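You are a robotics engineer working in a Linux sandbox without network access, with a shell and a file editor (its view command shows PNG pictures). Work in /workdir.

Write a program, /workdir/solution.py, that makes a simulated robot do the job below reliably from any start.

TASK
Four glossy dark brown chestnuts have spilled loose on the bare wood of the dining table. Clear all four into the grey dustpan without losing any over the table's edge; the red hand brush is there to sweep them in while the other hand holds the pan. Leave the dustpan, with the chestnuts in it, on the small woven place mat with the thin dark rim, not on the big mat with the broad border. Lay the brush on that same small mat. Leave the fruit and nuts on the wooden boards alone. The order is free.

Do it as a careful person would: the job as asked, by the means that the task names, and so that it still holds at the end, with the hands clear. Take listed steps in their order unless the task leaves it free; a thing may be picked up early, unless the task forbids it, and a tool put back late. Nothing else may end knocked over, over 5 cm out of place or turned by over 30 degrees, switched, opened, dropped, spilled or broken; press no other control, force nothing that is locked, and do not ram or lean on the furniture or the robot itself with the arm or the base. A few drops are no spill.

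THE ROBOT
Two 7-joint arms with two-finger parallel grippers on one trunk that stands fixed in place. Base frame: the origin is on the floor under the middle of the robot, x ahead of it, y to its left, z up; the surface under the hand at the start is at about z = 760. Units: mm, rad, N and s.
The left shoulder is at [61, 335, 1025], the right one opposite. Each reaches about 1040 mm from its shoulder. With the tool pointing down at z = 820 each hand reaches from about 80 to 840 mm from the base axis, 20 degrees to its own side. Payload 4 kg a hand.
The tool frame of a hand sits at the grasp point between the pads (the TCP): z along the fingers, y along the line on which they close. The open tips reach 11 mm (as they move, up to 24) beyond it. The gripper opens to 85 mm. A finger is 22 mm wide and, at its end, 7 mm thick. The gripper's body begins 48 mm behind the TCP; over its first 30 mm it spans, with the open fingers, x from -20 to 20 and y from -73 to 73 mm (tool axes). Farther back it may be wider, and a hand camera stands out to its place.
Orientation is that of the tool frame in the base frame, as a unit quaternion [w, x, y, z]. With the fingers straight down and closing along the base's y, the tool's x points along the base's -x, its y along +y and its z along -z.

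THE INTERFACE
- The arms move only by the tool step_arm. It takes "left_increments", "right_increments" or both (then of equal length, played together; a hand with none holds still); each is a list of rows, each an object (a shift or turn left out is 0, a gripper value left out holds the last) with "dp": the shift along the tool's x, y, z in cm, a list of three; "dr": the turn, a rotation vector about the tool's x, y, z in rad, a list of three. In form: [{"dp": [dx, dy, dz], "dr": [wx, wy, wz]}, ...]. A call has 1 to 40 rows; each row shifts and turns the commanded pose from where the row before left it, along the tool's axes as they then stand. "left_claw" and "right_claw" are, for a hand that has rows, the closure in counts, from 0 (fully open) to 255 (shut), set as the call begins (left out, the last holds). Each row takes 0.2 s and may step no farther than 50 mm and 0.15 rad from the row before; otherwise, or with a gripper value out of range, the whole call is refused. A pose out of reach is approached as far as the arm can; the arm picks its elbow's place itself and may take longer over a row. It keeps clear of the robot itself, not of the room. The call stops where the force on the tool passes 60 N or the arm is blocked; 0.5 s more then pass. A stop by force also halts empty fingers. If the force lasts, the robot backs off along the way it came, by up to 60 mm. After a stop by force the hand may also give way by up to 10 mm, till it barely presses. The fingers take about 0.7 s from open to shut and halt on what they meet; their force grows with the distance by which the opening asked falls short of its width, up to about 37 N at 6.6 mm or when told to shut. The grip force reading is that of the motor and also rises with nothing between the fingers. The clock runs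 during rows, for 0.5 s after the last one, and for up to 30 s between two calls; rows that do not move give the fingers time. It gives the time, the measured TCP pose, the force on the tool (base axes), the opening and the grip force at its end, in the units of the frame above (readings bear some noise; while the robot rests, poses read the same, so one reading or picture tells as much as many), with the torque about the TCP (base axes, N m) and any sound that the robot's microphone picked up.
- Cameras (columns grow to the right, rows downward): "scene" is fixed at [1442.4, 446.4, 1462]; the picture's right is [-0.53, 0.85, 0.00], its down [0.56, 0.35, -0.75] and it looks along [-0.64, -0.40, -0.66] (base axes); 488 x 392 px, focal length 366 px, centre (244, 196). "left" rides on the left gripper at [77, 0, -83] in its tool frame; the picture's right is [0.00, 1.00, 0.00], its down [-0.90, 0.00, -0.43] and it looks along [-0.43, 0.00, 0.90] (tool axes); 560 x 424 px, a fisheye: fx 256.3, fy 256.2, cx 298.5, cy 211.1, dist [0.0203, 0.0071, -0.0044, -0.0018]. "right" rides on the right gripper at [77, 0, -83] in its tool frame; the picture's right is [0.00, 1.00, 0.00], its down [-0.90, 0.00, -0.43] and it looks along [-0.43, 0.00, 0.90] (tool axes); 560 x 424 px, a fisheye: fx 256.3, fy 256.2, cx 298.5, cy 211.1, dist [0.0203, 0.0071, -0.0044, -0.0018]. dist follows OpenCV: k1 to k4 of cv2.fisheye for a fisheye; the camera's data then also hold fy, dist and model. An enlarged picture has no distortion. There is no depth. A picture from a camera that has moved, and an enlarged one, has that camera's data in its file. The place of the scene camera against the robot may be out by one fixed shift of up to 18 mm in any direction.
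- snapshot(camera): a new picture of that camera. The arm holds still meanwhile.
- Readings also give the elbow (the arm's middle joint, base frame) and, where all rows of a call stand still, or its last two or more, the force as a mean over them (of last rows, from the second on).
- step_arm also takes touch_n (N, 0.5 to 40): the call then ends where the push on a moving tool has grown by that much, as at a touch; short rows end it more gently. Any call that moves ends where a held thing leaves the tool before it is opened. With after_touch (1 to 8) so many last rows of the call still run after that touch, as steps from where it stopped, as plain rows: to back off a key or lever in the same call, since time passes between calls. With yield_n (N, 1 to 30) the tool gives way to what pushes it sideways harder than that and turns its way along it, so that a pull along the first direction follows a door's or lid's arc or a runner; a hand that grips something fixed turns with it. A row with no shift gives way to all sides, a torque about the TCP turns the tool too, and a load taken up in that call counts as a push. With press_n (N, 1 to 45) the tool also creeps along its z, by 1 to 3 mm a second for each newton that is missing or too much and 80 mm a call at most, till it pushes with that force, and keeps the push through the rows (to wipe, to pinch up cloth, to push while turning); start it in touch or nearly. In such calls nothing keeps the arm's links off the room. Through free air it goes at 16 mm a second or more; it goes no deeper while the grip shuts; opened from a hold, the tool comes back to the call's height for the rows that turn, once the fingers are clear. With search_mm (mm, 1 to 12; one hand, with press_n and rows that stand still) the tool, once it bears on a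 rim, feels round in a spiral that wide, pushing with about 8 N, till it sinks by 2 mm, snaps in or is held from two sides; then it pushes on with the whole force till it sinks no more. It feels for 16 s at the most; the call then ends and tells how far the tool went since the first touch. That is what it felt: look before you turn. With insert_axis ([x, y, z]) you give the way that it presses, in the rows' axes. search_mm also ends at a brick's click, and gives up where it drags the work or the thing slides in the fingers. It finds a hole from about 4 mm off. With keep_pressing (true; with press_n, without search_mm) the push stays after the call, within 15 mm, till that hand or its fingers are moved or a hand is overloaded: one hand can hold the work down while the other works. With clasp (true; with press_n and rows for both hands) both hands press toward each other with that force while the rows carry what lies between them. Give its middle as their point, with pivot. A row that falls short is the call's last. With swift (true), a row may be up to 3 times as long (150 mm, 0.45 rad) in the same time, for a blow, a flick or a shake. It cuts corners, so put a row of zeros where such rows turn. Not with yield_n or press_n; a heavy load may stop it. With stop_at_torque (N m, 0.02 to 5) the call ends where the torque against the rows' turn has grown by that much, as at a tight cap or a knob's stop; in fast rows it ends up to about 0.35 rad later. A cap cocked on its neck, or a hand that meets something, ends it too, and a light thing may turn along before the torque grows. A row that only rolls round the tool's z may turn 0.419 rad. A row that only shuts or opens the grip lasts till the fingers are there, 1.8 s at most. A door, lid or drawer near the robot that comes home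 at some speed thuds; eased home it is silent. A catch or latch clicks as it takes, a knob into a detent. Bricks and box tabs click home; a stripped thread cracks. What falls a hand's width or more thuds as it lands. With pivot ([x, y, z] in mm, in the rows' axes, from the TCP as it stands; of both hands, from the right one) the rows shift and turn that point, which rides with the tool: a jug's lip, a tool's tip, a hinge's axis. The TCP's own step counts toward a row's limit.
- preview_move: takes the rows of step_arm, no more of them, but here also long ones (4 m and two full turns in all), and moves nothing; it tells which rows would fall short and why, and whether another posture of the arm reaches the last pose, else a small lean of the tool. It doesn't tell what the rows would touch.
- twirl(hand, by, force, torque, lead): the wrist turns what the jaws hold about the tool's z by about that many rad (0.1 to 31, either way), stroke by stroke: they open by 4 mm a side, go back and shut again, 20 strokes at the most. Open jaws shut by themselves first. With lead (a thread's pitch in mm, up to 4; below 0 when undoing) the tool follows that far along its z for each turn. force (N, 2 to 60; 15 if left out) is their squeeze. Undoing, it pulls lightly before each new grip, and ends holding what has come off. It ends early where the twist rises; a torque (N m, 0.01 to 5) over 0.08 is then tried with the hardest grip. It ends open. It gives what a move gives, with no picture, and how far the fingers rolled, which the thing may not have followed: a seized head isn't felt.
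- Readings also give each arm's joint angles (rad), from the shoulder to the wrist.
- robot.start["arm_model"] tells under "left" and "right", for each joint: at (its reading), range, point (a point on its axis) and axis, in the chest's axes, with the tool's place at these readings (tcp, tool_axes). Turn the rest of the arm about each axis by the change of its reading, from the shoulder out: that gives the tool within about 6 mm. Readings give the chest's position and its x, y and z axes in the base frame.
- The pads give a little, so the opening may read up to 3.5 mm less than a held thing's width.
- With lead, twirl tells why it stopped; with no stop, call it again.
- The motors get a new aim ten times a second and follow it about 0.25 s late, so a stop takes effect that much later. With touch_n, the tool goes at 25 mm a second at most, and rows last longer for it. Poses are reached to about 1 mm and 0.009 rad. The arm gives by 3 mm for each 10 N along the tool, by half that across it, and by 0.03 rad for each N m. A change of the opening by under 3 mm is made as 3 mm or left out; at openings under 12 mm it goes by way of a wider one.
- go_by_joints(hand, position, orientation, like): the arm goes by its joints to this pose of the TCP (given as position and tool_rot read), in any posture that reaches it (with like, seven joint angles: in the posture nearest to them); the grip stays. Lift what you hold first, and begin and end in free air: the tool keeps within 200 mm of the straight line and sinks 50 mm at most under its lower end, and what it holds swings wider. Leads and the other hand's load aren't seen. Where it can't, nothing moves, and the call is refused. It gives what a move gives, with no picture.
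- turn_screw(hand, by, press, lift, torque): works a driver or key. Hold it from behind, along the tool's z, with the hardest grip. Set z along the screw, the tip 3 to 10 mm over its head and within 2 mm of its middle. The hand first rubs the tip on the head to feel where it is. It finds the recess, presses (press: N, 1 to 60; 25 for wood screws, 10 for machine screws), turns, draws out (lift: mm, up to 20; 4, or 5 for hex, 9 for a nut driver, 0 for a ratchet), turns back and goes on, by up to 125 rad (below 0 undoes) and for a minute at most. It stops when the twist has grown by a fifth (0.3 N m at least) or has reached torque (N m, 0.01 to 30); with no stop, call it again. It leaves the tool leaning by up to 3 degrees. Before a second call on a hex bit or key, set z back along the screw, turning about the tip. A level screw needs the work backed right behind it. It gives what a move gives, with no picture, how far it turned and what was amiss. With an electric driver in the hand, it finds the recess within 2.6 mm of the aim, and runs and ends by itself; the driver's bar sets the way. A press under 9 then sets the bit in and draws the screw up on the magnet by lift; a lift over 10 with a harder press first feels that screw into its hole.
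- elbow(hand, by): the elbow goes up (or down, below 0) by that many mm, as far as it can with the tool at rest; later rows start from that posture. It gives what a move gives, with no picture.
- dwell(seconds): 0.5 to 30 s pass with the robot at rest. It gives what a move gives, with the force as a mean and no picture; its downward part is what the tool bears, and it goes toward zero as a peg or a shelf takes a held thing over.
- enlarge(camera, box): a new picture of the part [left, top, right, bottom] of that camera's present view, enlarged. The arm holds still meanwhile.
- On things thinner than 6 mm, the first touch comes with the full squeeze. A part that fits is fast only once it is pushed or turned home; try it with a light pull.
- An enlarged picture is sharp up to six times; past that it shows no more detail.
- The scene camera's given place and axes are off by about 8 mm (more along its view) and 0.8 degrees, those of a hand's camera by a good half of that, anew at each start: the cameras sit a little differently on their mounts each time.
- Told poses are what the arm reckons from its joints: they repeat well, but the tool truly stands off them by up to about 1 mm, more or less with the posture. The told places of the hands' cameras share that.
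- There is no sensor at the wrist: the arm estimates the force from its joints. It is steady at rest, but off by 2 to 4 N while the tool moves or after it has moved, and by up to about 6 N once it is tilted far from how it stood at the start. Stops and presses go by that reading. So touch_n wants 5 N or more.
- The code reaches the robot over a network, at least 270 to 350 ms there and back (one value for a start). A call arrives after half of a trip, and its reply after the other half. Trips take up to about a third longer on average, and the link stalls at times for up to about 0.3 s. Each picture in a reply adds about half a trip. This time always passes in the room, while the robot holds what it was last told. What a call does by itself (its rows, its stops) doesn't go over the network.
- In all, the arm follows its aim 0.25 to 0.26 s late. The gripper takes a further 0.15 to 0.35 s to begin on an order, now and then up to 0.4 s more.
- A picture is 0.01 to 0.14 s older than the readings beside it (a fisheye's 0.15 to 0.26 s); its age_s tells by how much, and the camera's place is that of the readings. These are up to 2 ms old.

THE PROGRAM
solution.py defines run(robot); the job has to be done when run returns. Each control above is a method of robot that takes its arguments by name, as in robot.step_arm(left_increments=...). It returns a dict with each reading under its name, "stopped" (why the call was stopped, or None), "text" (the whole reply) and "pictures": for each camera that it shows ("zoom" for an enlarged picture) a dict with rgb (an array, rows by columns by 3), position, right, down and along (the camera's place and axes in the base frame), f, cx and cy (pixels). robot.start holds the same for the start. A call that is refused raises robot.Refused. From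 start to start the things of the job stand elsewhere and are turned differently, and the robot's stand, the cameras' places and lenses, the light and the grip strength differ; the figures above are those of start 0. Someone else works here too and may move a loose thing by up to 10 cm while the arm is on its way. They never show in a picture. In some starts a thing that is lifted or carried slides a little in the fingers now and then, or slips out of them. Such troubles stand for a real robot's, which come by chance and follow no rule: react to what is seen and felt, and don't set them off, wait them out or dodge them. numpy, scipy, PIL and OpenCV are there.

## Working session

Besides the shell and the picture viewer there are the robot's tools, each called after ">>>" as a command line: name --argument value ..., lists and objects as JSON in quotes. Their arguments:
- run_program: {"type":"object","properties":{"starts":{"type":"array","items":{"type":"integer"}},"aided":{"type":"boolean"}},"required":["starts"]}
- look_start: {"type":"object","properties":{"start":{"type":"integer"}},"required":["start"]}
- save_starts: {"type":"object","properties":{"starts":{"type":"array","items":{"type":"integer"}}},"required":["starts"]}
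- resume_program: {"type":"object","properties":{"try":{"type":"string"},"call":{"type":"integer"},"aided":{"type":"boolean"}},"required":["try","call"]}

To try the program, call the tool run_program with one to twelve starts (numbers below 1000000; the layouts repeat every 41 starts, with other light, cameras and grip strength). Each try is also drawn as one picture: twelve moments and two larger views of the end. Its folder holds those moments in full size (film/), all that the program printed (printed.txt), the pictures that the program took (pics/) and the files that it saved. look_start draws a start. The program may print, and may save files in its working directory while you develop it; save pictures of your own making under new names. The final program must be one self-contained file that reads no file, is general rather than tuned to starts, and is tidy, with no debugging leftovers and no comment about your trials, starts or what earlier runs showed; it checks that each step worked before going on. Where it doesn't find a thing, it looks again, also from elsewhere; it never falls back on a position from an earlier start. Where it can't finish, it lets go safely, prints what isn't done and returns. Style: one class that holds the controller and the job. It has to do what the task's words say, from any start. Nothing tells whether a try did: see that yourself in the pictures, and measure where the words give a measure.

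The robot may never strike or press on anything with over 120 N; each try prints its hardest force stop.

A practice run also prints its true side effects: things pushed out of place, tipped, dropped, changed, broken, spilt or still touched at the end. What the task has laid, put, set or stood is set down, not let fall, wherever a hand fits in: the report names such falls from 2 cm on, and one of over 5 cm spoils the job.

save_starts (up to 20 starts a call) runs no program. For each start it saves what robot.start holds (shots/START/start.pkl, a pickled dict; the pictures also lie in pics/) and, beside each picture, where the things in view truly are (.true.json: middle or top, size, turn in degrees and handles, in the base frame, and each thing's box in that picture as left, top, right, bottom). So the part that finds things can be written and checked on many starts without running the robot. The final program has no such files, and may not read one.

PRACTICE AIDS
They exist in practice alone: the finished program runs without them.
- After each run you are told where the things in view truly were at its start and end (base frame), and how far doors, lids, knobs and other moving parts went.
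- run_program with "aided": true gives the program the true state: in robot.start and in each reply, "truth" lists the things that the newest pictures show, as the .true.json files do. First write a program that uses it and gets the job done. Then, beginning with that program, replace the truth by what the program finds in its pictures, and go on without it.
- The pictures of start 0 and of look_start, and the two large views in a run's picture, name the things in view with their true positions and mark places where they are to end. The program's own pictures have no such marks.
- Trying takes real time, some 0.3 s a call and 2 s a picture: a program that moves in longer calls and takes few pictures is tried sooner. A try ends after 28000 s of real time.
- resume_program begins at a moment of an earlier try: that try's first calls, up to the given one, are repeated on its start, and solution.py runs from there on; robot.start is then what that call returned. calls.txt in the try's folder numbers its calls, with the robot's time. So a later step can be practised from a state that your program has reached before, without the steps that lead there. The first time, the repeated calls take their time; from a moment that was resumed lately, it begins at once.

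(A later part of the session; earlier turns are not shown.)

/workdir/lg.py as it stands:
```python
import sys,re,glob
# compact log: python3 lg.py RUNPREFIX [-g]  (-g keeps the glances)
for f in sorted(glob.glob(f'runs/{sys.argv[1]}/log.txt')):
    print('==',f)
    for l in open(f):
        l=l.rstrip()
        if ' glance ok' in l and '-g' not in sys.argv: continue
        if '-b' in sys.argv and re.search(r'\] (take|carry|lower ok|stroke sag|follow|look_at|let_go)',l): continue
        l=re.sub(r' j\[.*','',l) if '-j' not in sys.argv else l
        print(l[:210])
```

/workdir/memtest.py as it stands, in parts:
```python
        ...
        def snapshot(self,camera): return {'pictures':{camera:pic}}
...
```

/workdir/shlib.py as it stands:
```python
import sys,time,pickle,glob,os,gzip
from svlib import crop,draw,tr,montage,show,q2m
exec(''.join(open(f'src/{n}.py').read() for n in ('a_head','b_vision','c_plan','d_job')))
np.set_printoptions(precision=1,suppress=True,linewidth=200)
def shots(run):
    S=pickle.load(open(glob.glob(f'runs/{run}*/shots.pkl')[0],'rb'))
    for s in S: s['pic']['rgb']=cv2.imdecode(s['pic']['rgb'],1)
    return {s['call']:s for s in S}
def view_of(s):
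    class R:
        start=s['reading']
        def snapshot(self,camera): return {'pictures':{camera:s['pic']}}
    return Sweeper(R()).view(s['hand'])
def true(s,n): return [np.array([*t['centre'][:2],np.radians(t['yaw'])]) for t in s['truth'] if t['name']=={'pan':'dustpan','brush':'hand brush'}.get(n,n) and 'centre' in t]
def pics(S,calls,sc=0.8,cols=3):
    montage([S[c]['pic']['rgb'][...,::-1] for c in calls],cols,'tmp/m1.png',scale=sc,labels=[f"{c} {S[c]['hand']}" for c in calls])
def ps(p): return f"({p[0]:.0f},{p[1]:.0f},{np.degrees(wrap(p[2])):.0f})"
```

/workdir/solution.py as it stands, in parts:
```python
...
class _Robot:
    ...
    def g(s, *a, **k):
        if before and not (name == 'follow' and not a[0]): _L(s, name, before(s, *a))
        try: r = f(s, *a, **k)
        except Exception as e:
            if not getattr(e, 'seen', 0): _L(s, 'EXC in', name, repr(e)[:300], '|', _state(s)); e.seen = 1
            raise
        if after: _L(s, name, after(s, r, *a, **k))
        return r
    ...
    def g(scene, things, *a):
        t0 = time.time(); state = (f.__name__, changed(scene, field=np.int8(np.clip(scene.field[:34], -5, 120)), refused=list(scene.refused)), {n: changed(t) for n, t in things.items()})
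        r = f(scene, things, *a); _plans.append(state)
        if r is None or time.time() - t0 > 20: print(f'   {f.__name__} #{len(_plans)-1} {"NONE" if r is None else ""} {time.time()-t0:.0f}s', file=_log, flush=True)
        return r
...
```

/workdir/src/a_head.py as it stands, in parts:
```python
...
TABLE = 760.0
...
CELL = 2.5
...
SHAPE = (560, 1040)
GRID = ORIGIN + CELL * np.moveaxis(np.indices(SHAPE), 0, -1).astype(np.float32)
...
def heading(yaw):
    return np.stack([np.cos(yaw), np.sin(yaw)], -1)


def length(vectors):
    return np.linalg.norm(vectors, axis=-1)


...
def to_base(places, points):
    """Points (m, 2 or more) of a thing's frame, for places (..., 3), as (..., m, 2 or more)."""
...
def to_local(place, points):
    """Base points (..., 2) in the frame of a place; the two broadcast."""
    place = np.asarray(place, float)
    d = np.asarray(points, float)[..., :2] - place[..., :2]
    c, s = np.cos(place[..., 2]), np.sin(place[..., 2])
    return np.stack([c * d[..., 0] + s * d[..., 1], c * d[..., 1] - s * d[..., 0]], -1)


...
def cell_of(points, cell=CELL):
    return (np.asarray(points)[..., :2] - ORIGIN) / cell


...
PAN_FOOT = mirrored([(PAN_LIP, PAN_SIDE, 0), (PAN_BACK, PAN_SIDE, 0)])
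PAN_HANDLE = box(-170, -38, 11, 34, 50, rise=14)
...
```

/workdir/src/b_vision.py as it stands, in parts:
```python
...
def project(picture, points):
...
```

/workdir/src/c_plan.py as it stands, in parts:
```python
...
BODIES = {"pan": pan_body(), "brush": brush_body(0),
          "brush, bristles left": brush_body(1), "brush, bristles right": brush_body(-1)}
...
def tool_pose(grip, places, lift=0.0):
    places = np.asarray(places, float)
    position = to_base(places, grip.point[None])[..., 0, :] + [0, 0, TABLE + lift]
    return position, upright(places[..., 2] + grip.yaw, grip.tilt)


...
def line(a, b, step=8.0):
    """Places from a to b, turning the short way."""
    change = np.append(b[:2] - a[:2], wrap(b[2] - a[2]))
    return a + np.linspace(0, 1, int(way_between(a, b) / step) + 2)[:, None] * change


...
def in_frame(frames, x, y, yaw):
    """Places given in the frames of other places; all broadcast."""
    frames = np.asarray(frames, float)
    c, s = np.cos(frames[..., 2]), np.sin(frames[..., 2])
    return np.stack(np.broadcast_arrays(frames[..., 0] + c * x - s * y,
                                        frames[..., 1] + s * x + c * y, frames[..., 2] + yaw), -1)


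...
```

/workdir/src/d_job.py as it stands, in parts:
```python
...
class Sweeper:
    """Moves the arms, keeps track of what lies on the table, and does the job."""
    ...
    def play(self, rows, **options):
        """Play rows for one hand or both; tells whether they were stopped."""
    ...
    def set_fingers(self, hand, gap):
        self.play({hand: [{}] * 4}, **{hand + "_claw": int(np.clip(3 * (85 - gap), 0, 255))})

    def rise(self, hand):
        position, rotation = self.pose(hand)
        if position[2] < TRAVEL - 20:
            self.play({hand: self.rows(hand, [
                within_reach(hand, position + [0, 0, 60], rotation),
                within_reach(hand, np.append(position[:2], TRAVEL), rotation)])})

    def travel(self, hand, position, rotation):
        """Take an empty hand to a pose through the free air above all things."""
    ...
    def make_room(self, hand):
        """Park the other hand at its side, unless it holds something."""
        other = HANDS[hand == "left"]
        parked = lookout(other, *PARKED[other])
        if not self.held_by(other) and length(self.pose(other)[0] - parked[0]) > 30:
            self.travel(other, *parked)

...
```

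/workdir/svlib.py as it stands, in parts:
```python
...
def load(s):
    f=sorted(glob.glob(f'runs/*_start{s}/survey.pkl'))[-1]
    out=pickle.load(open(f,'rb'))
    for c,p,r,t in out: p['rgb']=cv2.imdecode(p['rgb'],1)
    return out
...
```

```bash
cd /workdir && python3 lg.py '019_start1044' -g | cut -c1-170 | sed -n '49,66p'; awk '$1==73||$1==74||$1==106||$1==107||$1==139||$1==140' runs/019_start1044/moves.txt | cut -c1-110; awk '$1>=38&&$1<=47' runs/019_start1036/moves.txt | cut -c1-120; python3 - <<'E'
from shlib import *
S=shots('019_start1044'); print(sorted(S)[:40])
cs=[28,72,138,186]+[c for c in sorted(S) if c>186][2:8:2]; pics(S,cs[:6],0.75)
E
```

```text
[456 c186] follow b.Bp.p
[470 c188] take brush:r(-45, 0)+0.3(546,-510,-166)
[482 c192] glance ok  (435,-322) (512,-330) (358,-685) (632,-42) load  Ebrush(3,2,-0.4 z799 t0) Enuts 5 4 10 309
[491 c196] glance ok  (435,-322) (512,-330) (358,-685) (632,-42) load  Ebrush(4,-1,-0.4 z799 t1) Enuts 5 4 10 309
[499 c199] carry brush (575,-450,-90)(575,-375,-90)(575,-300,-45)
[505 c202] lower ok sag 2.3
[515 c205] take brush:l(-45, 0)+0.3(576,-297,-45)
[524 c209] EXC in glance RuntimeError("the brush isn't where it was") | pan(753,-129,-90) brush(576,-297,-45) nuts (435,-322) (512,-330) (358,-685) (632,-42) load
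[524 c209] let_go
[557 c229] look_at [ 230. -810.]
[567 c232] look_at [ 110. -480.]
[602 c250] EXC in survey RuntimeError("can't find the brush") | pan(753,-129,-90) brush(576,-297,-45) nuts (435,-322) (512,-330) (358,-685) (632,-42) load
[602 c250] let_go
[636 c269] look_at [ 200. -760.]
[675 c288] EXC in survey RuntimeError("can't find the brush") | pan(753,-129,-90) brush(576,-297,-45) nuts (435,-322) (512,-330) (358,-685) (632,-42) load
[675 c288] let_go
[710 c307] look_at [ 190. -750.]
[751 c326] EXC in survey RuntimeError("can't find the brush") | pan(753,-129,-90) brush(576,-297,-45) nuts (435,-322) (512,-330) (358,-685) (632,-42) load
73 200.0 r4.6 left 4  [691.5, -3.2, 861.5] F [-0.6, 1.0, 2.9] [0.09, -0.07, -0.06] 62.4 
74 201.9 r4.7 left 12 8 [691.7, -3.0, 848.8] F [-0.9, 0.9, 3.7] [0.21, -0.01, -0.02] 62.4 stopped in row 5 (le
106 273.5 r5.7 left 4  [692.4, -0.9, 863.7] F [-1.1, 1.3, 3.8] [0.2, -0.22, 0.03] 62.4 
107 275.6 r5.2 left 13 8 [692.9, -1.0, 848.5] F [-2.5, 0.9, 3.7] [0.34, -0.13, 0.0] 62.4 stopped in row 6 (lef
139 346.0 r3.8 left 4  [692.7, 1.0, 862.4] F [0.4, 0.4, 2.8] [-0.1, 0.01, -0.01] 62.4 
140 348.6 r5.3 left 13 8 [693.0, 1.1, 838.5] F [-0.9, 0.5, 2.8] [-0.02, -0.11, -0.15] 62.4 stopped in row 9 (l
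38 107.8 r4.3 right 5  [897.1, -328.0, 923.7] F [0.6, 0.8, 1.8] [-0.06, 0.41, -0.09] 43.7 
40 110.1 r3.6 right 4  [974.4, -326.9, 848.7] F [-1.7, 1.0, 0.1] [-0.07, 0.16, -0.07] 43.7 
41 113.3 r6.2 right 12 8 [973.1, -326.5, 794.3] F [0.5, 2.0, 1.4] [-0.27, 0.34, -0.23] 43.7 
42 115.8 r6.2 right 5  [973.3, -326.6, 794.9] F [0.6, 1.2, 1.9] [-0.21, 0.33, -0.19] 2.7 
45 118.3 r4.9 right 3  [973.5, -327.1, 804.9] F [0.3, 0.7, -2.1] [-0.54, 0.23, -0.32] 3.0 
46 122.5 r12.5 right 35  [880.8, -118.6, 826.7] F [0.7, 1.7, -0.4] [-0.22, 0.3, -0.28] 0.0 stopped in row 17 (right hand
47 125.3 r7.5 right 6  [881.2, -118.6, 1019.6] F [0.2, 2.1, 1.4] [-0.13, 0.31, -0.38] 0.0 
[3, 4, 6, 7, 9, 10, 12, 13, 15, 16, 18, 19, 22, 24, 28, 32, 33, 35, 36, 38, 39, 41, 42, 44, 45, 47, 48, 51, 55, 59, 72, 78, 79, 81, 82, 84, 85, 87, 88, 90]
```

View /workdir/tmp/m1.png

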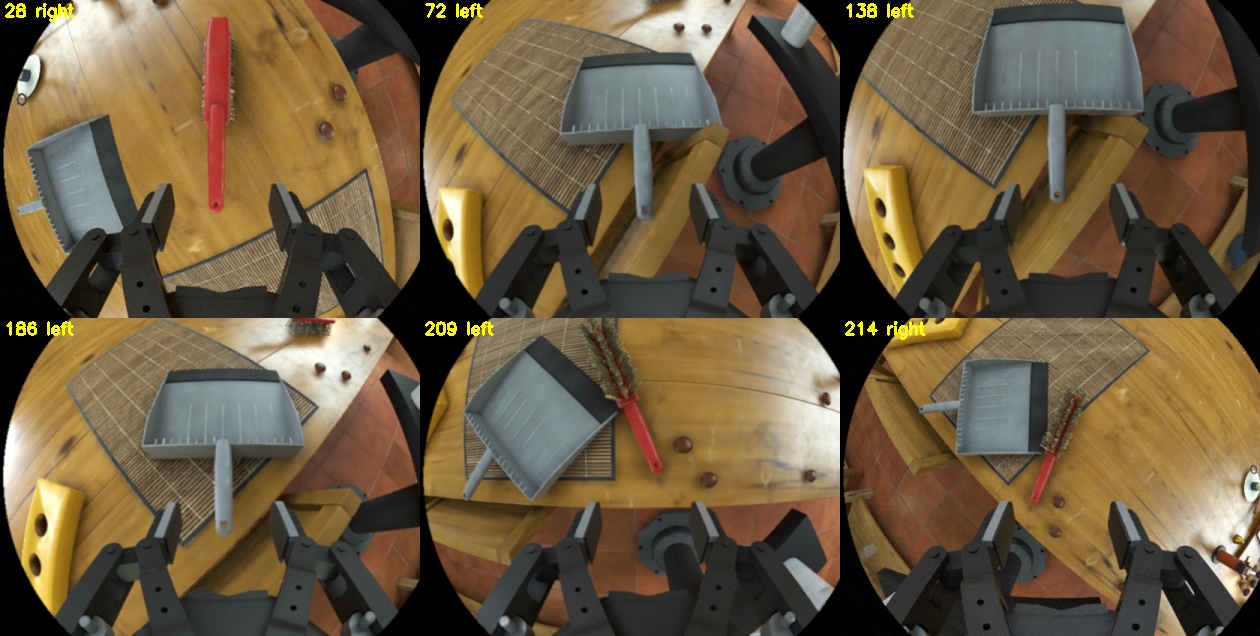

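```bash
cd /workdir && awk '$1>=199&&$1<=209' runs/019_start1044/moves.txt | cut -c1-120; sed -n '203,208p' runs/019_start1044/calls.txt | tr '\n' ';'; echo; python3 lg.py 015_start1046 -g | sed -n '8,20p' | cut -c1-150; awk '$1>=83&&$1<=91' runs/015_start1046/moves.txt | cut -c1-120; ls runs/019_start1044/film
```

```text
199 499.3 r15.4 right 26  [543.1, -267.3, 834.0] F [-0.1, -2.7, 1.3] [0.06, -0.33, -0.15] 22.0 
200 500.6 r3.1 right 2  [543.2, -267.5, 834.3] F [0.2, -2.6, 1.5] [0.09, -0.26, -0.1] 22.0 
201 502.6 r4.7 right 12 6 [542.6, -264.1, 828.1] F [-0.9, 0.0, 0.0] [0.16, 0.01, 0.01] 22.0 stopped in row 6 (right hand
202 504.6 r4.9 right 9 6 [544.1, -265.7, 824.3] F [1.5, -0.9, 2.2] [0.21, 0.03, 0.06] 22.0 stopped in row 6 (right hand)
203 507.3 r4.8 right 5  [543.4, -265.5, 824.1] F [0.6, -0.7, 0.9] [0.14, -0.07, -0.06] 61.6 
204 509.6 r4.0 right 7  [543.7, -265.3, 1020.6] F [0.5, 0.0, -0.7] [0.07, -0.02, -0.26] 61.6 
207 522.1 r2.8 left 2  [521.2, -243.0, 977.4] F [-2.2, 0.0, 1.0] [0.16, -0.15, -0.28] 62.4 
208 524.0 r3.4 left 5  [521.3, -243.0, 977.4] F [-2.0, 0.4, 1.9] [0.2, -0.03, -0.3] 62.4 
203 507.3 s step_arm;204 509.6 s step_arm;205 514.6 s go_by_joints;206 520.7 s go_by_joints;207 522.1 s step_arm;208 524.0 s step_arm;
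[120 c33] carry brush (675,-100,60) sag 1.5
[126 c35] take brush:r(-45, 0)-0(676,-101,60)
[140 c39] glance ok  (630,-292) (518,-85) (550,-285) (545,-360) load  Ebrush(-2,-2,-0.0 z799 t0) Enuts 0 2 6 10
[148 c43] glance ok  (518,-85) (630,-292) (550,-285) (545,-360) load  Ebrush(-2,-0,-0.9 z799 t0) Enuts 2 0 6 10
[161 c48] carry brush (600,-100,120)(575,-150,135)(566,-168,150) sag -0.9
[173 c54] carry brush (550,-275,150) sag 13.8
[185 c59] carry brush (600,-100,120) sag 3.8
[190 c61] follow bbP.Pb
[190 c61] take brush:r(-45, 0)-0(600,-100,120)
[206 c65] glance ok  (632,-292) (550,-290) (548,-370) (518,-85) load  Ebrush(-3,-3,-0.5 z799 t0) Enuts 3 5 2 2
[215 c69] glance ok  (632,-292) (550,-290) (548,-370) (518,-85) load  Ebrush(-4,-0,-0.3 z799 t0) Enuts 3 5 2 2
[226 c74] carry brush (575,-150,135)(569,-176,150) sag 1.2
[237 c80] carry brush (550,-275,135) sag 14.1
83 243.2 r13.8 right 13  [622.4, -139.3, 864.2] F [0.6, 1.1, -2.7] [-0.31, 0.07, 0.08] 21.6 
84 245.0 r5.6 right 4  [622.7, -139.9, 846.9] F [1.9, 0.8, -4.2] [-0.18, 0.15, 0.23] 21.6 
85 248.4 r10.8 right 12 6 [622.8, -139.5, 826.4] F [1.7, 0.4, -2.1] [-0.22, 0.18, 0.26] 21.6 
86 250.9 r8.8 right 5  [622.6, -139.0, 826.3] F [1.4, 0.5, -0.8] [-0.02, 0.18, 0.09] 62.4 
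87 253.1 r7.0 right 6  [623.1, -139.7, 1020.7] F [2.7, -0.9, -0.8] [0.2, 0.43, 0.11] 62.4 
89 265.4 r4.4 right 2  [622.2, -138.6, 981.7] F [2.4, -0.7, -0.2] [0.22, 0.43, 0.04] 62.4 
90 267.3 r6.4 right 5  [622.3, -138.8, 981.8] F [2.4, -0.7, -0.2] [0.21, 0.43, 0.04] 62.4 
00_0s.png
01_28s.png
02_77s.png
03_109s.png
04_145s.png
05_193s.png
06_262s.png
07_334s.png
08_437s.png
09_552s.png
10_690s.png
11_828s.png
```

```bash
cd /workdir && cat src/a_head.py src/b_vision.py src/c_plan.py src/d_job.py > solution.py && cat >> solution.py <<'E'


def run(robot):
    s = Sweeper(robot)
    def show(tag):
        o = robot.snapshot(camera="scene")
        print(tag, s.reading["time_s"], [(np.round(t["centre"]).tolist(), t["yaw"], t.get("tilt")) for t in o["truth"] if "centre" in t and t["name"] == "hand brush"])
    show("open"); s.rise("right"); show("risen"); s.make_room("left"); show("parked")
    grip = [g for g in BODIES["brush"].grips if g.hand == "left" and g.point[0] == -45 and g.yaw == 0 and g.tilt == 0.3][0]
    position, rotation = tool_pose(grip, np.array([576, -297, -np.pi / 4]))
    s.travel("left", position - 110 * rotation[:, 2] + [0, 0, 50], rotation); show("over")
    s.set_fingers("left", 62); show("fingers"); robot.snapshot(camera="left")
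E
```

```text
(no output)
```

>>> resume_program --try "runs/019_start1044" --call 203 --aided true

```text
start 1044: the program ran to its end; ended at 528 s after 11 calls; force stops 0; side effects: none; picture: runs/020_start1044/film.png
truly, at the start (base frame, mm): chestnut middle [439.0, -320.0, 769.0], turned -126.0 degrees; dustpan top [760.0, -765.0, 765.0], turned 120.0 degrees; chestnut middle [516.0, -329.0, 770.0], turned 37.0 degrees; chestnut middle [263.0, -507.0, 769.0], turned -143.0 degrees; chestnut middle [348.0, -683.0, 769.0], turned -22.0 degrees; dustpan middle [779.0, -798.0, 792.0], turned 120.0 degrees; bamboo place mat middle [877.0, -268.0, 762.0], turned 45.0 degrees; hand brush middle [541.0, -516.0, 799.0], turned -165.0 degrees; torch gas valve middle [336.0, -874.0, 887.0], turned to 0.0 degrees (shut 0.0, open 90.0); cook's torch middle [302.0, -883.0, 832.0], turned -25.0 degrees
truly, at the end (base frame, mm): chestnut middle [439.0, -320.0, 769.0], turned -126.0 degrees; dustpan top [753.0, -169.0, 768.0], turned -90.0 degrees; chestnut middle [516.0, -329.0, 770.0], turned 37.0 degrees; chestnut middle [263.0, -507.0, 769.0], turned -143.0 degrees; chestnut middle [348.0, -683.0, 769.0], turned -22.0 degrees; dustpan middle [753.0, -131.0, 795.0], turned -90.0 degrees; bamboo place mat middle [877.0, -268.0, 762.0], turned 45.0 degrees; hand brush middle [642.0, -320.0, 792.0], turned -22.0 degrees; torch spark button middle [315.0, -855.0, 908.0], slid to -0.0 (shut 0.0, open 4.0); torch gas valve middle [336.0, -874.0, 887.0], turned to 0.0 degrees (shut 0.0, open 90.0); cook's torch middle [302.0, -883.0, 832.0], turned -25.0 degrees; candle snuffer middle [422.0, -1009.0, 781.0], turned -42.0 degrees; candle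 middle [541.0, -1000.0, 837.0], turned -45.0 degrees
truly, parts that move: torch gas valve turns from 0 (shut) to 90 (open) degrees: 0 at the start, 0 to 0 on the way, 0 at the end; nut cracker lever turns from 0 (shut) to 90 (open) degrees: 0 at the start, 0 to 0 on the way, 0 at the end; torch spark button slides from 0 (shut) to 4 (open) mm: -0 at the start, -0 to -0 on the way, -0 at the end
open 507.3 [([642.0, -320.0, 792.0], -22.0, 177)]
risen 510.1 [([642.0, -320.0, 792.0], -22.0, 177)]
parked 515.7 [([642.0, -320.0, 792.0], -22.0, 177)]
over 524.0 [([642.0, -320.0, 792.0], -22.0, 177)]
fingers 526.4 [([642.0, -320.0, 792.0], -22.0, 177)]
```

```bash
cd /workdir && cat > tmp/probe.py <<'E'


def run(robot):
    s = Sweeper(robot)
    def show(tag):
        o = robot.snapshot(camera="right")
        print(tag, s.reading["time_s"], s.reading["right_position"], s.reading["right_ft_force"], s.reading["right_wrist_torque"], s.reading["right_finger_gap"], [(np.round(t["centre"]).tolist(), t["yaw"], t.get("tilt")) for t in o["truth"] if "centre" in t and t["name"] == "hand brush"])
    show("held"); robot.snapshot(camera="scene")
    s.play({"right": []}, right_claw=69); show("opening")
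    s.play({"right": []}); show("open")
E
cat src/a_head.py src/b_vision.py src/c_plan.py src/d_job.py tmp/probe.py > solution.py
```

```text
(no output)
```

>>> resume_program --try "runs/019_start1044" --call 202 --aided true

```text
start 1044: the program ran to its end; ended at 510 s after 6 calls; force stops 0; side effects: none; picture: runs/021_start1044/film.png
truly, at the start (base frame, mm): chestnut middle [439.0, -320.0, 769.0], turned -126.0 degrees; dustpan top [760.0, -765.0, 765.0], turned 120.0 degrees; chestnut middle [516.0, -329.0, 770.0], turned 37.0 degrees; chestnut middle [263.0, -507.0, 769.0], turned -143.0 degrees; chestnut middle [348.0, -683.0, 769.0], turned -22.0 degrees; dustpan middle [779.0, -798.0, 792.0], turned 120.0 degrees; bamboo place mat middle [877.0, -268.0, 762.0], turned 45.0 degrees; hand brush middle [541.0, -516.0, 799.0], turned -165.0 degrees; torch gas valve middle [336.0, -874.0, 887.0], turned to 0.0 degrees (shut 0.0, open 90.0); cook's torch middle [302.0, -883.0, 832.0], turned -25.0 degrees
truly, at the end (base frame, mm): chestnut middle [439.0, -320.0, 769.0], turned -126.0 degrees; dustpan top [752.0, -170.0, 768.0], turned -90.0 degrees; chestnut middle [516.0, -329.0, 770.0], turned 37.0 degrees; chestnut middle [263.0, -507.0, 769.0], turned -143.0 degrees; chestnut middle [348.0, -683.0, 769.0], turned -22.0 degrees; dustpan middle [752.0, -132.0, 795.0], turned -90.0 degrees; bamboo place mat middle [877.0, -268.0, 762.0], turned 45.0 degrees; hand brush middle [646.0, -319.0, 793.0], turned -16.0 degrees
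truly, parts that move: torch gas valve turns from 0 (shut) to 90 (open) degrees: 0 at the start, 0 to 0 on the way, 0 at the end; nut cracker lever turns from 0 (shut) to 90 (open) degrees: 0 at the start, 0 to 0 on the way, 0 at the end
held 504.6 [544.2, -265.6, 824.5] [1.5, -0.9, 2.2] [0.21, 0.03, 0.06] 22.0 [([625.0, -344.0, 798.0], -45.0, 5)]
opening 507.5 [543.3, -265.4, 824.1] [0.4, -1.8, 0.0] [0.27, -0.12, 0.08] 61.6 [([646.0, -319.0, 793.0], -16.0, 176)]
open 509.3 [543.3, -265.4, 824.1] [0.3, -2.0, 0.1] [0.3, -0.14, 0.09] 61.6 [([646.0, -319.0, 793.0], -16.0, 176)]
```

```bash
cd /workdir; python3 - <<'E'
from shlib import *
a=sorted(glob.glob('runs/021_start1044/pics/*.png')); print(a)
S=shots('019_start1044')
sc=cv2.imread([f for f in a if 'scene' in f][0]); r=[cv2.imread(f) for f in a if 'right' in f]
import json; pic=json.load(open([f for f in a if 'scene' in f][0][:-3]+'json')); pic={k:(np.array(v) if isinstance(v,list) else v) for k,v in pic.items()}
u,v=project(pic,np.array([[600,-320,800.]])); u,v=int(u[0]),int(v[0])
z=cv2.resize(sc[max(v-53,0):v+53,max(u-70,0):u+70],(560,424),interpolation=cv2.INTER_CUBIC)
cv2.imwrite('tmp/m1.png',cv2.resize(np.hstack([S[196]['pic']['rgb'][...,::-1],r[0],z]),None,fx=.8,fy=.8))
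E
```

```text
['runs/021_start1044/pics/239_right.png', 'runs/021_start1044/pics/240_scene.png', 'runs/021_start1044/pics/242_right.png', 'runs/021_start1044/pics/244_right.png']
```

View /workdir/tmp/m1.png

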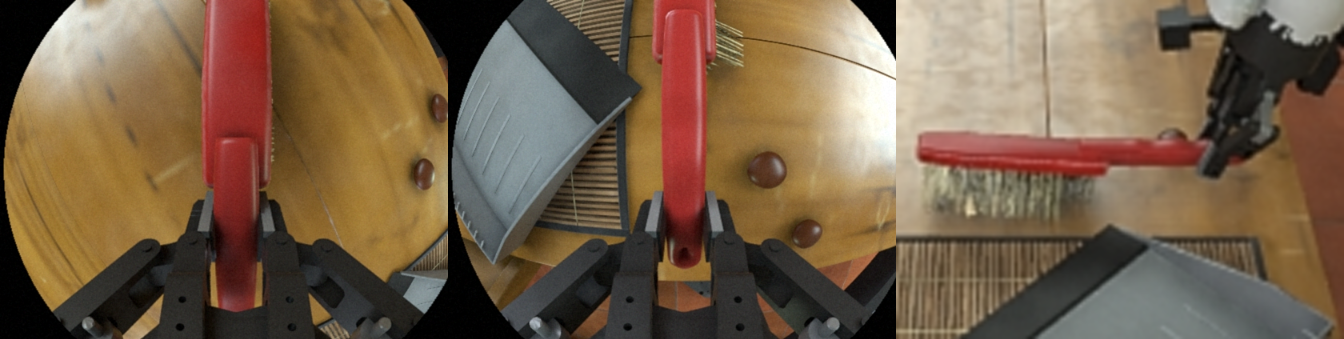

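```bash
cd /workdir && for s in 1049 2031 2042; do python3 lg.py 019_start$s | grep -B2 "WRONG\|EXC in take\|EXC in glance\|EXC in [a-z_]* Ref" | grep -v "^--\|follow" | cut -c1-135; echo; done; python3 lg.py 019_start2031 -g | grep -B1 "missed" | grep glance | sed 's/.*Ebrush/Ebrush/' | cut -c1-60
```

```text
[123 c44] take pan:r(20, -121)-0.75(676,-889,125)
[156 c55] carry pan (675,-375,-90)(650,-350,-90)
[163 c59] lower WRONG sag 12.5
[290 c109] take pan:l(-85, 0)+0.75(624,-224,-90)
[315 c120] carry pan (600,-100,-90)
[321 c124] lower WRONG sag 44.2
[470 c193] lower ok sag 0.7
[475 c196] carry pan (642,-356,-90)
[481 c200] lower WRONG sag 30.5
[550 c234] take pan:l(-85, 0)+0.75(782,-285,-62)
[573 c245] carry pan (638,-346,-90)
[580 c249] lower WRONG sag 32.5

[88 c35] lower ok sag -0.9
[97 c38] take brush:r(-45, 0)+0.7(651,350,60)
[116 c46] EXC in take RuntimeError('the fingers missed the brush') | pan(807,709,-143) brush(658,355,60) nuts (438,398) (712,318) (545,
[168 c70] take brush:r(-45, 0)+0.7(657,357,61)
[188 c78] EXC in take RuntimeError('the fingers missed the brush') | pan(807,708,-143) brush(660,354,61) nuts (438,398) (712,318) (548,
[297 c128] lower ok sag 0.0
[302 c130] take pan:l(-85, 0)+0.75(550,601,-60)
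[302 c130] EXC in take Refused('it found no way there; nothing moved') | pan(550,601,-60) brush(733,264,45) nuts (715,318) (438,398) (5
[700 c307] take pan:r(-85, 0)+0.75(800,325,45)
[726 c318] carry pan (650,150,105)
[734 c322] lower WRONG sag 12.5
[805 c354] take pan:r(-85, 0)+0.75(730,280,75)
[827 c365] carry pan (650,150,105)
[834 c369] lower WRONG sag 34.1

[122 c48] lower ok sag -0.5
[122 c48] take pan:l(20, -121)-0.75(903,-176,-180)
[141 c56] EXC in glance RuntimeError('the pan has shifted in the fingers') | pan(899,-180,-179) brush(542,-428,-15) nuts (605,-270) (52

Ebrush(4,-4,0.1 z799 t0) Enuts 7 3 5 6
Ebrush(4,-4,-0.0 z799 t0) Enuts 7 3 4 5
```

```bash
cd /workdir && f(){ awk -v a=$2 -v b=$3 '$1>=a&&$1<=b' runs/019_start$1/moves.txt | sed 's/ r[0-9.]* / /; s/stopped in row/S/; s/ (.*//' | cut -c1-110; echo; }; f 1049 55 59; f 1049 120 124; f 1049 196 200; f 2031 318 322; f 2031 365 369; f 2031 43 46; python3 - <<'E'
from shlib import *
A=shots('019_start2031'); B=shots('019_start2042'); C=shots('019_start1044')
import gzip
P=pickle.load(gzip.open('runs/019_start1044/plans.pkl.gz')); sc=P[1][1]
H=(sc.field<0).sum(0)*10
im=cv2.resize(cv2.applyColorMap(np.uint8(np.clip(H,0,255)),cv2.COLORMAP_JET)[:110,60:190][::-1,::-1],(501,424),interpolation=cv2.INTER_NEAREST)
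pp=lambda p:(int((189.5-cell_of(p,10)[1])*501/130),int((109.5-cell_of(p,10)[0])*424/110))
cv2.circle(im,pp(np.array([692,-3.])),4,(255,255,255),-1); cv2.line(im,pp(in_frame(sc.edge,0,-900,0)),pp(in_frame(sc.edge,0,900,0)),(255,255,255))
k=[c for c in A if c<46][-1]
cv2.imwrite('tmp/m1.png',cv2.resize(np.hstack([A[k]['pic']['rgb'][...,::-1],B[56]['pic']['rgb'][...,::-1],im]),None,fx=.8,fy=.8))
print(H[66:74,128:142])
E
```

```text
55 156.2 right 38  [529.6, -369.1, 824.7] F [1.0, -0.3, -2.5] [0.14, 0.51, 0.04] 3.3 
56 157.4 right 2  [528.8, -369.1, 825.4] F [0.8, -1.5, -2.7] [0.48, 0.67, -0.08] 3.3 
57 160.3 right 20 6 [530.0, -368.8, 809.7] F [-0.8, -2.3, 0.2] [0.09, 0.04, 0.08] 3.0 S 10
58 161.8 right 12 6 [529.5, -369.0, 809.6] F [-0.5, -2.1, 1.0] [0.03, 0.06, 0.11] 3.0 S 3
59 163.3 right 12 6 [529.5, -369.2, 809.5] F [-1.0, -3.1, 0.7] [0.28, 0.09, -0.07] 3.0 S 3

120 314.7 left 10  [602.5, -21.4, 841.2] F [7.9, -13.0, 1.5] [0.46, 0.04, -0.58] 21.8 
121 316.2 left 3  [602.9, -21.0, 840.1] F [6.7, -11.5, -2.5] [0.08, -0.35, -0.35] 21.8 
122 317.8 left 23 6 [607.2, -25.8, 844.0] F [8.3, -11.8, -1.3] [0.07, 0.03, -0.46] 21.8 S 4
123 319.4 left 25 6 [611.1, -31.1, 848.5] F [8.6, -10.0, -1.9] [-0.1, 0.01, -0.52] 21.8 S 4
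124 321.2 left 28 6 [614.6, -35.5, 851.2] F [9.4, -11.6, 0.2] [0.12, 0.13, -0.49] 21.8 S 5

196 474.7 left 7  [641.5, -272.0, 837.2] F [1.0, -0.3, 0.8] [-0.43, 0.23, -0.03] 21.8 
197 475.9 left 2  [642.3, -270.9, 837.5] F [-1.2, 1.1, 1.2] [-0.75, -0.05, 0.21] 21.8 
198 477.8 left 21 6 [642.8, -271.2, 837.5] F [-1.0, 1.2, 0.1] [-0.55, -0.09, 0.06] 21.8 S 5
199 479.4 left 21 6 [642.3, -270.8, 837.5] F [-0.9, 0.7, -0.6] [-0.58, -0.17, 0.27] 21.8 S 4
200 481.3 left 21 6 [642.8, -271.1, 837.5] F [-1.6, 1.0, -0.2] [-0.49, -0.2, 0.29] 21.8 S 5

318 726.5 right 24  [671.0, 66.4, 835.8] F [-0.2, -2.3, -3.8] [0.07, 0.23, 0.15] 22.0 
319 727.9 right 3  [671.5, 66.4, 835.5] F [0.9, -2.2, -3.5] [0.06, 0.2, 0.21] 22.0 
320 731.2 right 22 6 [671.8, 67.1, 816.4] F [-0.5, -1.6, 0.2] [0.22, 0.03, 0.08] 22.0 S 13
321 732.9 right 12 6 [671.4, 66.9, 816.5] F [-1.3, -2.2, -1.0] [0.31, 0.09, 0.02] 22.0 S 5
322 734.4 right 12 6 [671.5, 67.0, 816.5] F [0.1, -1.6, -0.9] [0.2, 0.28, 0.09] 22.0 S 3

365 826.8 right 16  [673.7, 67.6, 837.3] F [0.6, -0.2, 2.7] [0.15, 0.41, 0.04] 22.0 
366 828.4 right 4  [673.7, 68.5, 837.7] F [0.3, -0.3, 2.6] [0.51, 0.01, -0.06] 22.0 
367 830.1 right 23 6 [673.7, 67.6, 837.9] F [0.6, -1.9, -1.2] [0.47, 0.05, 0.06] 22.0 S 4
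368 831.8 right 23 6 [673.5, 67.8, 838.0] F [0.6, -2.8, -1.8] [0.54, 0.27, -0.01] 22.0 S 5
369 833.5 right 23 6 [673.7, 68.1, 838.1] F [0.2, -2.5, -1.6] [0.52, 0.2, 0.02] 22.0 S 4

43 108.5 right 4  [635.7, 316.2, 876.8] F [-1.2, -0.3, -0.7] [0.25, 0.1, -0.04] 62.3 
44 111.7 right 12 8 [635.6, 316.7, 822.4] F [-2.2, -0.5, 0.2] [0.35, -0.21, 0.05] 62.3 
45 114.0 right 5  [636.1, 316.4, 822.7] F [-2.5, 0.5, 0.7] [0.19, -0.18, -0.06] 36.0 
46 116.2 right 5  [636.1, 316.4, 822.7] F [-2.3, -0.3, 0.8] [0.22, -0.17, -0.05] 62.3 

[[0 0 0 0 0 0 0 0 0 0 0 0 0 0]
 [0 0 0 0 0 0 0 0 0 0 0 0 0 0]
 [0 0 0 0 0 0 0 0 0 0 0 0 0 0]
 [0 0 0 0 0 0 0 0 0 0 0 0 0 0]
 [0 0 0 0 0 0 0 0 0 0 0 0 0 0]
 [0 0 0 0 0 0 0 0 0 0 0 0 0 0]
 [0 0 0 0 0 0 0 0 0 0 0 0 0 0]
 [0 0 0 0 0 0 0 0 0 0 0 0 0 0]]
```

View /workdir/tmp/m1.png

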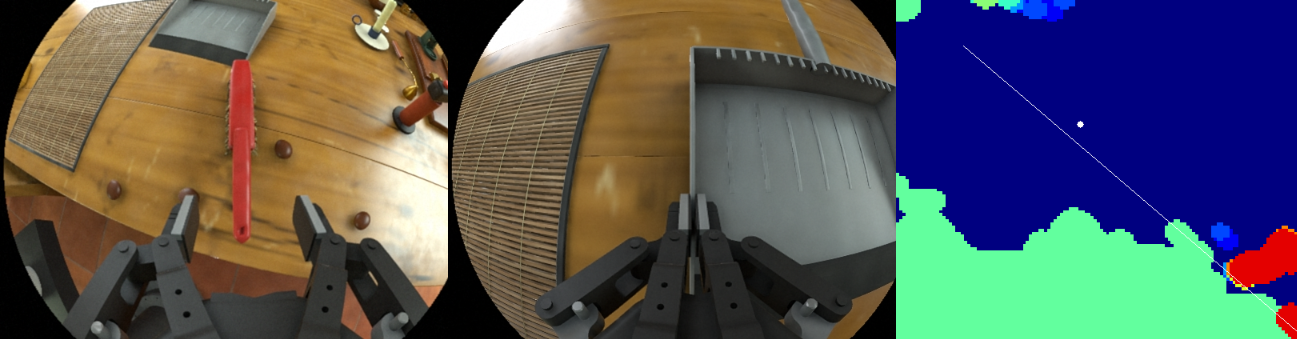

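```bash
cd /workdir && grep -h "EXC in set_down" runs/019_start1049/log.txt runs/019_start2031/log.txt | sed 's/EXC.*|//' | cut -c1-150; python3 - <<'E'
from shlib import *
def scene_plot(run,upto,pan,grip_hand,tilt,pt):
    S=shots(run); cs=[c for c in sorted(S) if c>upto][:12]
    V=[S[c] for c in cs]; acc=np.zeros(SHAPE+(3,),np.float32); W=np.zeros(SHAPE,np.float32)
    for s in V:
        v=view_of(s); u,w=project(s['pic'],np.dstack([GRID,np.full(SHAPE,TABLE,np.float32)]))
        wt=np.float32(v.weight)**4; acc+=cv2.remap(s['pic']['rgb'][...,::-1].copy(),u,w,1)*wt[...,None]; W+=wt
    im=np.uint8(acc/(W[...,None]+1e-6)).copy()
    px=lambda p:np.int32(cell_of(p)[...,::-1])
    for part in (PAN_FOOT,PAN_HANDLE): cv2.polylines(im,[cv2.convexHull(px(to_base(pan,part)))],True,(0,255,0),1)
    c=np.int32(cell_of(pan)); return im[max(c[0]-140,0):c[0]+140,c[1]-150:c[1]+150][::-1,::-1]
R=np.radians
ims=[scene_plot('019_start1049',59,[650,-350,R(-90)],0,0,0),scene_plot('019_start1049',200,[642,-356,R(-90)],0,0,0),scene_plot('019_start2031',322,[650,150,R(105)],0,0,0),scene_plot('019_start2031',369,[650,150,R(105)],0,0,0)]
cv2.imwrite('tmp/m1.png',np.hstack(ims))
E
```

```text
(no output)
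```

View /workdir/tmp/m1.png

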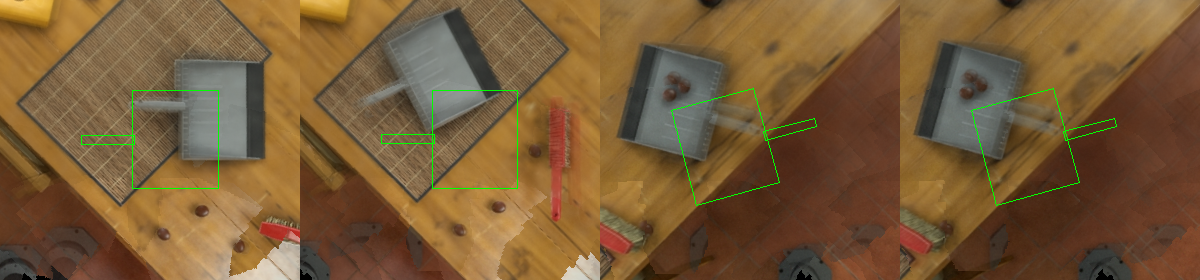

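```bash
cd /workdir && cat > surveys.py <<'E'
from shlib import *
import re
def surveys(pat,first=2):
    for d in sorted(glob.glob(f'runs/{pat}')):
        if not os.path.exists(d+'/shots.pkl') or '018' in d[:9]: continue
        S=shots(d[5:]); a=0; n=0; M=next(true(S[c],'bamboo place mat')[0] for c in sorted(S) if true(S[c],'bamboo place mat'))
        E=in_frame(M-[0,0,np.pi/2],-325,0,0)
        for l in open(d+'/log.txt'):
            m=re.match(r'\[\d+ c(\d+)\] (survey|let_go)',l)
            if m and m[2]=='let_go': a=int(m[1])
            elif m and n<first: n+=1; yield d[5:]+f'#{n}',[S[c] for c in sorted(S) if a<c<=int(m[1])],E
E
cat > tmp/e1.py <<'E'
from surveys import *
out=[]
for name,ss,E in surveys('01[3-9]*'):
    V=[view_of(s) for s in ss]
    fl=sum(np.float32(v.weight)*((v.hue>0.56)&(v.depth>0.3)&(v.weight>0.25)) for v in V); w=sum(np.float32(v.weight)*(v.weight>0.25) for v in V)
    wd=sum(np.float32(v.weight)*((v.hue>0.3)&(v.hue<0.5)&(v.depth>0.3)&(v.weight>0.25)) for v in V)
    out.append((name,np.float16(fl),np.float16(wd),np.float16(w),E))
pickle.dump(out,open('tmp/edges.pkl','wb')); print(len(out))
E
time python3 - < tmp/e1.py; cat > tmp/e2.py <<'E'
from shlib import *
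D=pickle.load(open('tmp/edges.pkl','rb'))
def fit(votes,seen,half,inner=1):
    points,votes=GRID[seen][::2],votes[seen][::2]
    k=np.arange(-half,half+1); step=np.where(k>0,1.0,np.where(k<0,-inner,0))
    def best_line(yaw):
        bands=np.clip(np.rint(points@heading(yaw)/CELL),0,500).astype(int)
        r=np.convolve(np.bincount(bands,votes,501),step,'same')[80:400]
        return r.max(),(80+r.argmax())*CELL
    yaw=max(np.arange(-1.4,1.41,0.03),key=lambda a:best_line(a)[0]); yaw=max(yaw+np.arange(-0.04,0.041,0.004),key=lambda a:best_line(a)[0])
    return np.array([*(best_line(yaw)[1]*heading(yaw)),yaw])
for tag,fn in (('old',lambda f,wd,w,s:fit(2.*(f>0)-1,s,24)),('any12x3',lambda f,wd,w,s:fit(1.*(f>0),s,12,3)),('mean8',lambda f,wd,w,s:fit(f/(f+wd+.05),s,8)),('mean24x4',lambda f,wd,w,s:fit(f/(f+wd+.05),s,24,4)),('mean12x2',lambda f,wd,w,s:fit(f/(f+wd+.05),s,12,2))):
    R=[]
    for name,f,wd,w,E in D:
        f,wd,w=map(np.float32,(f,wd,w)); e=fn(f,wd,w,(w>0)&(length(GRID)<1100))
        mid=in_frame(E,0,to_local(E,[0,0])[1],0)
        R.append([*to_local(e,to_base(mid,[(0,-450),(0,450)]))[:,0],np.degrees(e[2]-E[2])])
    R=np.array(R); k=np.abs(R[:,:2]).max(1).argsort()[::-1][:3]; print(tag,R.mean(0),R.std(0),[(D[i][0][9:],R[i].round().tolist()) for i in k])
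E
python3 - < tmp/e2.py
```

```text
45
old [-5.   2.5  0.5] [ 6.9 11.9  1.1] [('1049#2', [-30.0, 50.0, 5.0]), ('1044#1', [-28.0, 44.0, 5.0]), ('1044#2', [-26.0, 42.0, 4.0])]
any12x3 [-4.5 -1.3  0.2] [3.9 3.3 0.2] [('1064#2', [-13.0, -7.0, 0.0]), ('1064#1', [-13.0, -7.0, 0.0]), ('1036#1', [-10.0, -5.0, 0.0])]
mean8 [-0.8  1.6  0.2] [2.8 2.7 0.2] [('17#2', [-1.0, 10.0, 1.0]), ('17#1', [1.0, 8.0, 0.0]), ('1044#1', [-7.0, 7.0, 1.0])]
mean24x4 [-2.7  0.   0.2] [3.1 3.  0.2] [('1044#2', [-8.0, 2.0, 1.0]), ('1044#1', [-8.0, 2.0, 1.0]), ('17#1', [1.0, 8.0, 0.0])]
mean12x2 [-1.9  0.8  0.2] [3.3 3.3 0.2] [('1044#1', [-8.0, 2.0, 1.0]), ('17#1', [1.0, 8.0, 0.0]), ('17#2', [1.0, 8.0, 0.0])]
real	1m10.419s
user	1m3.127s
sys	0m3.510s
```

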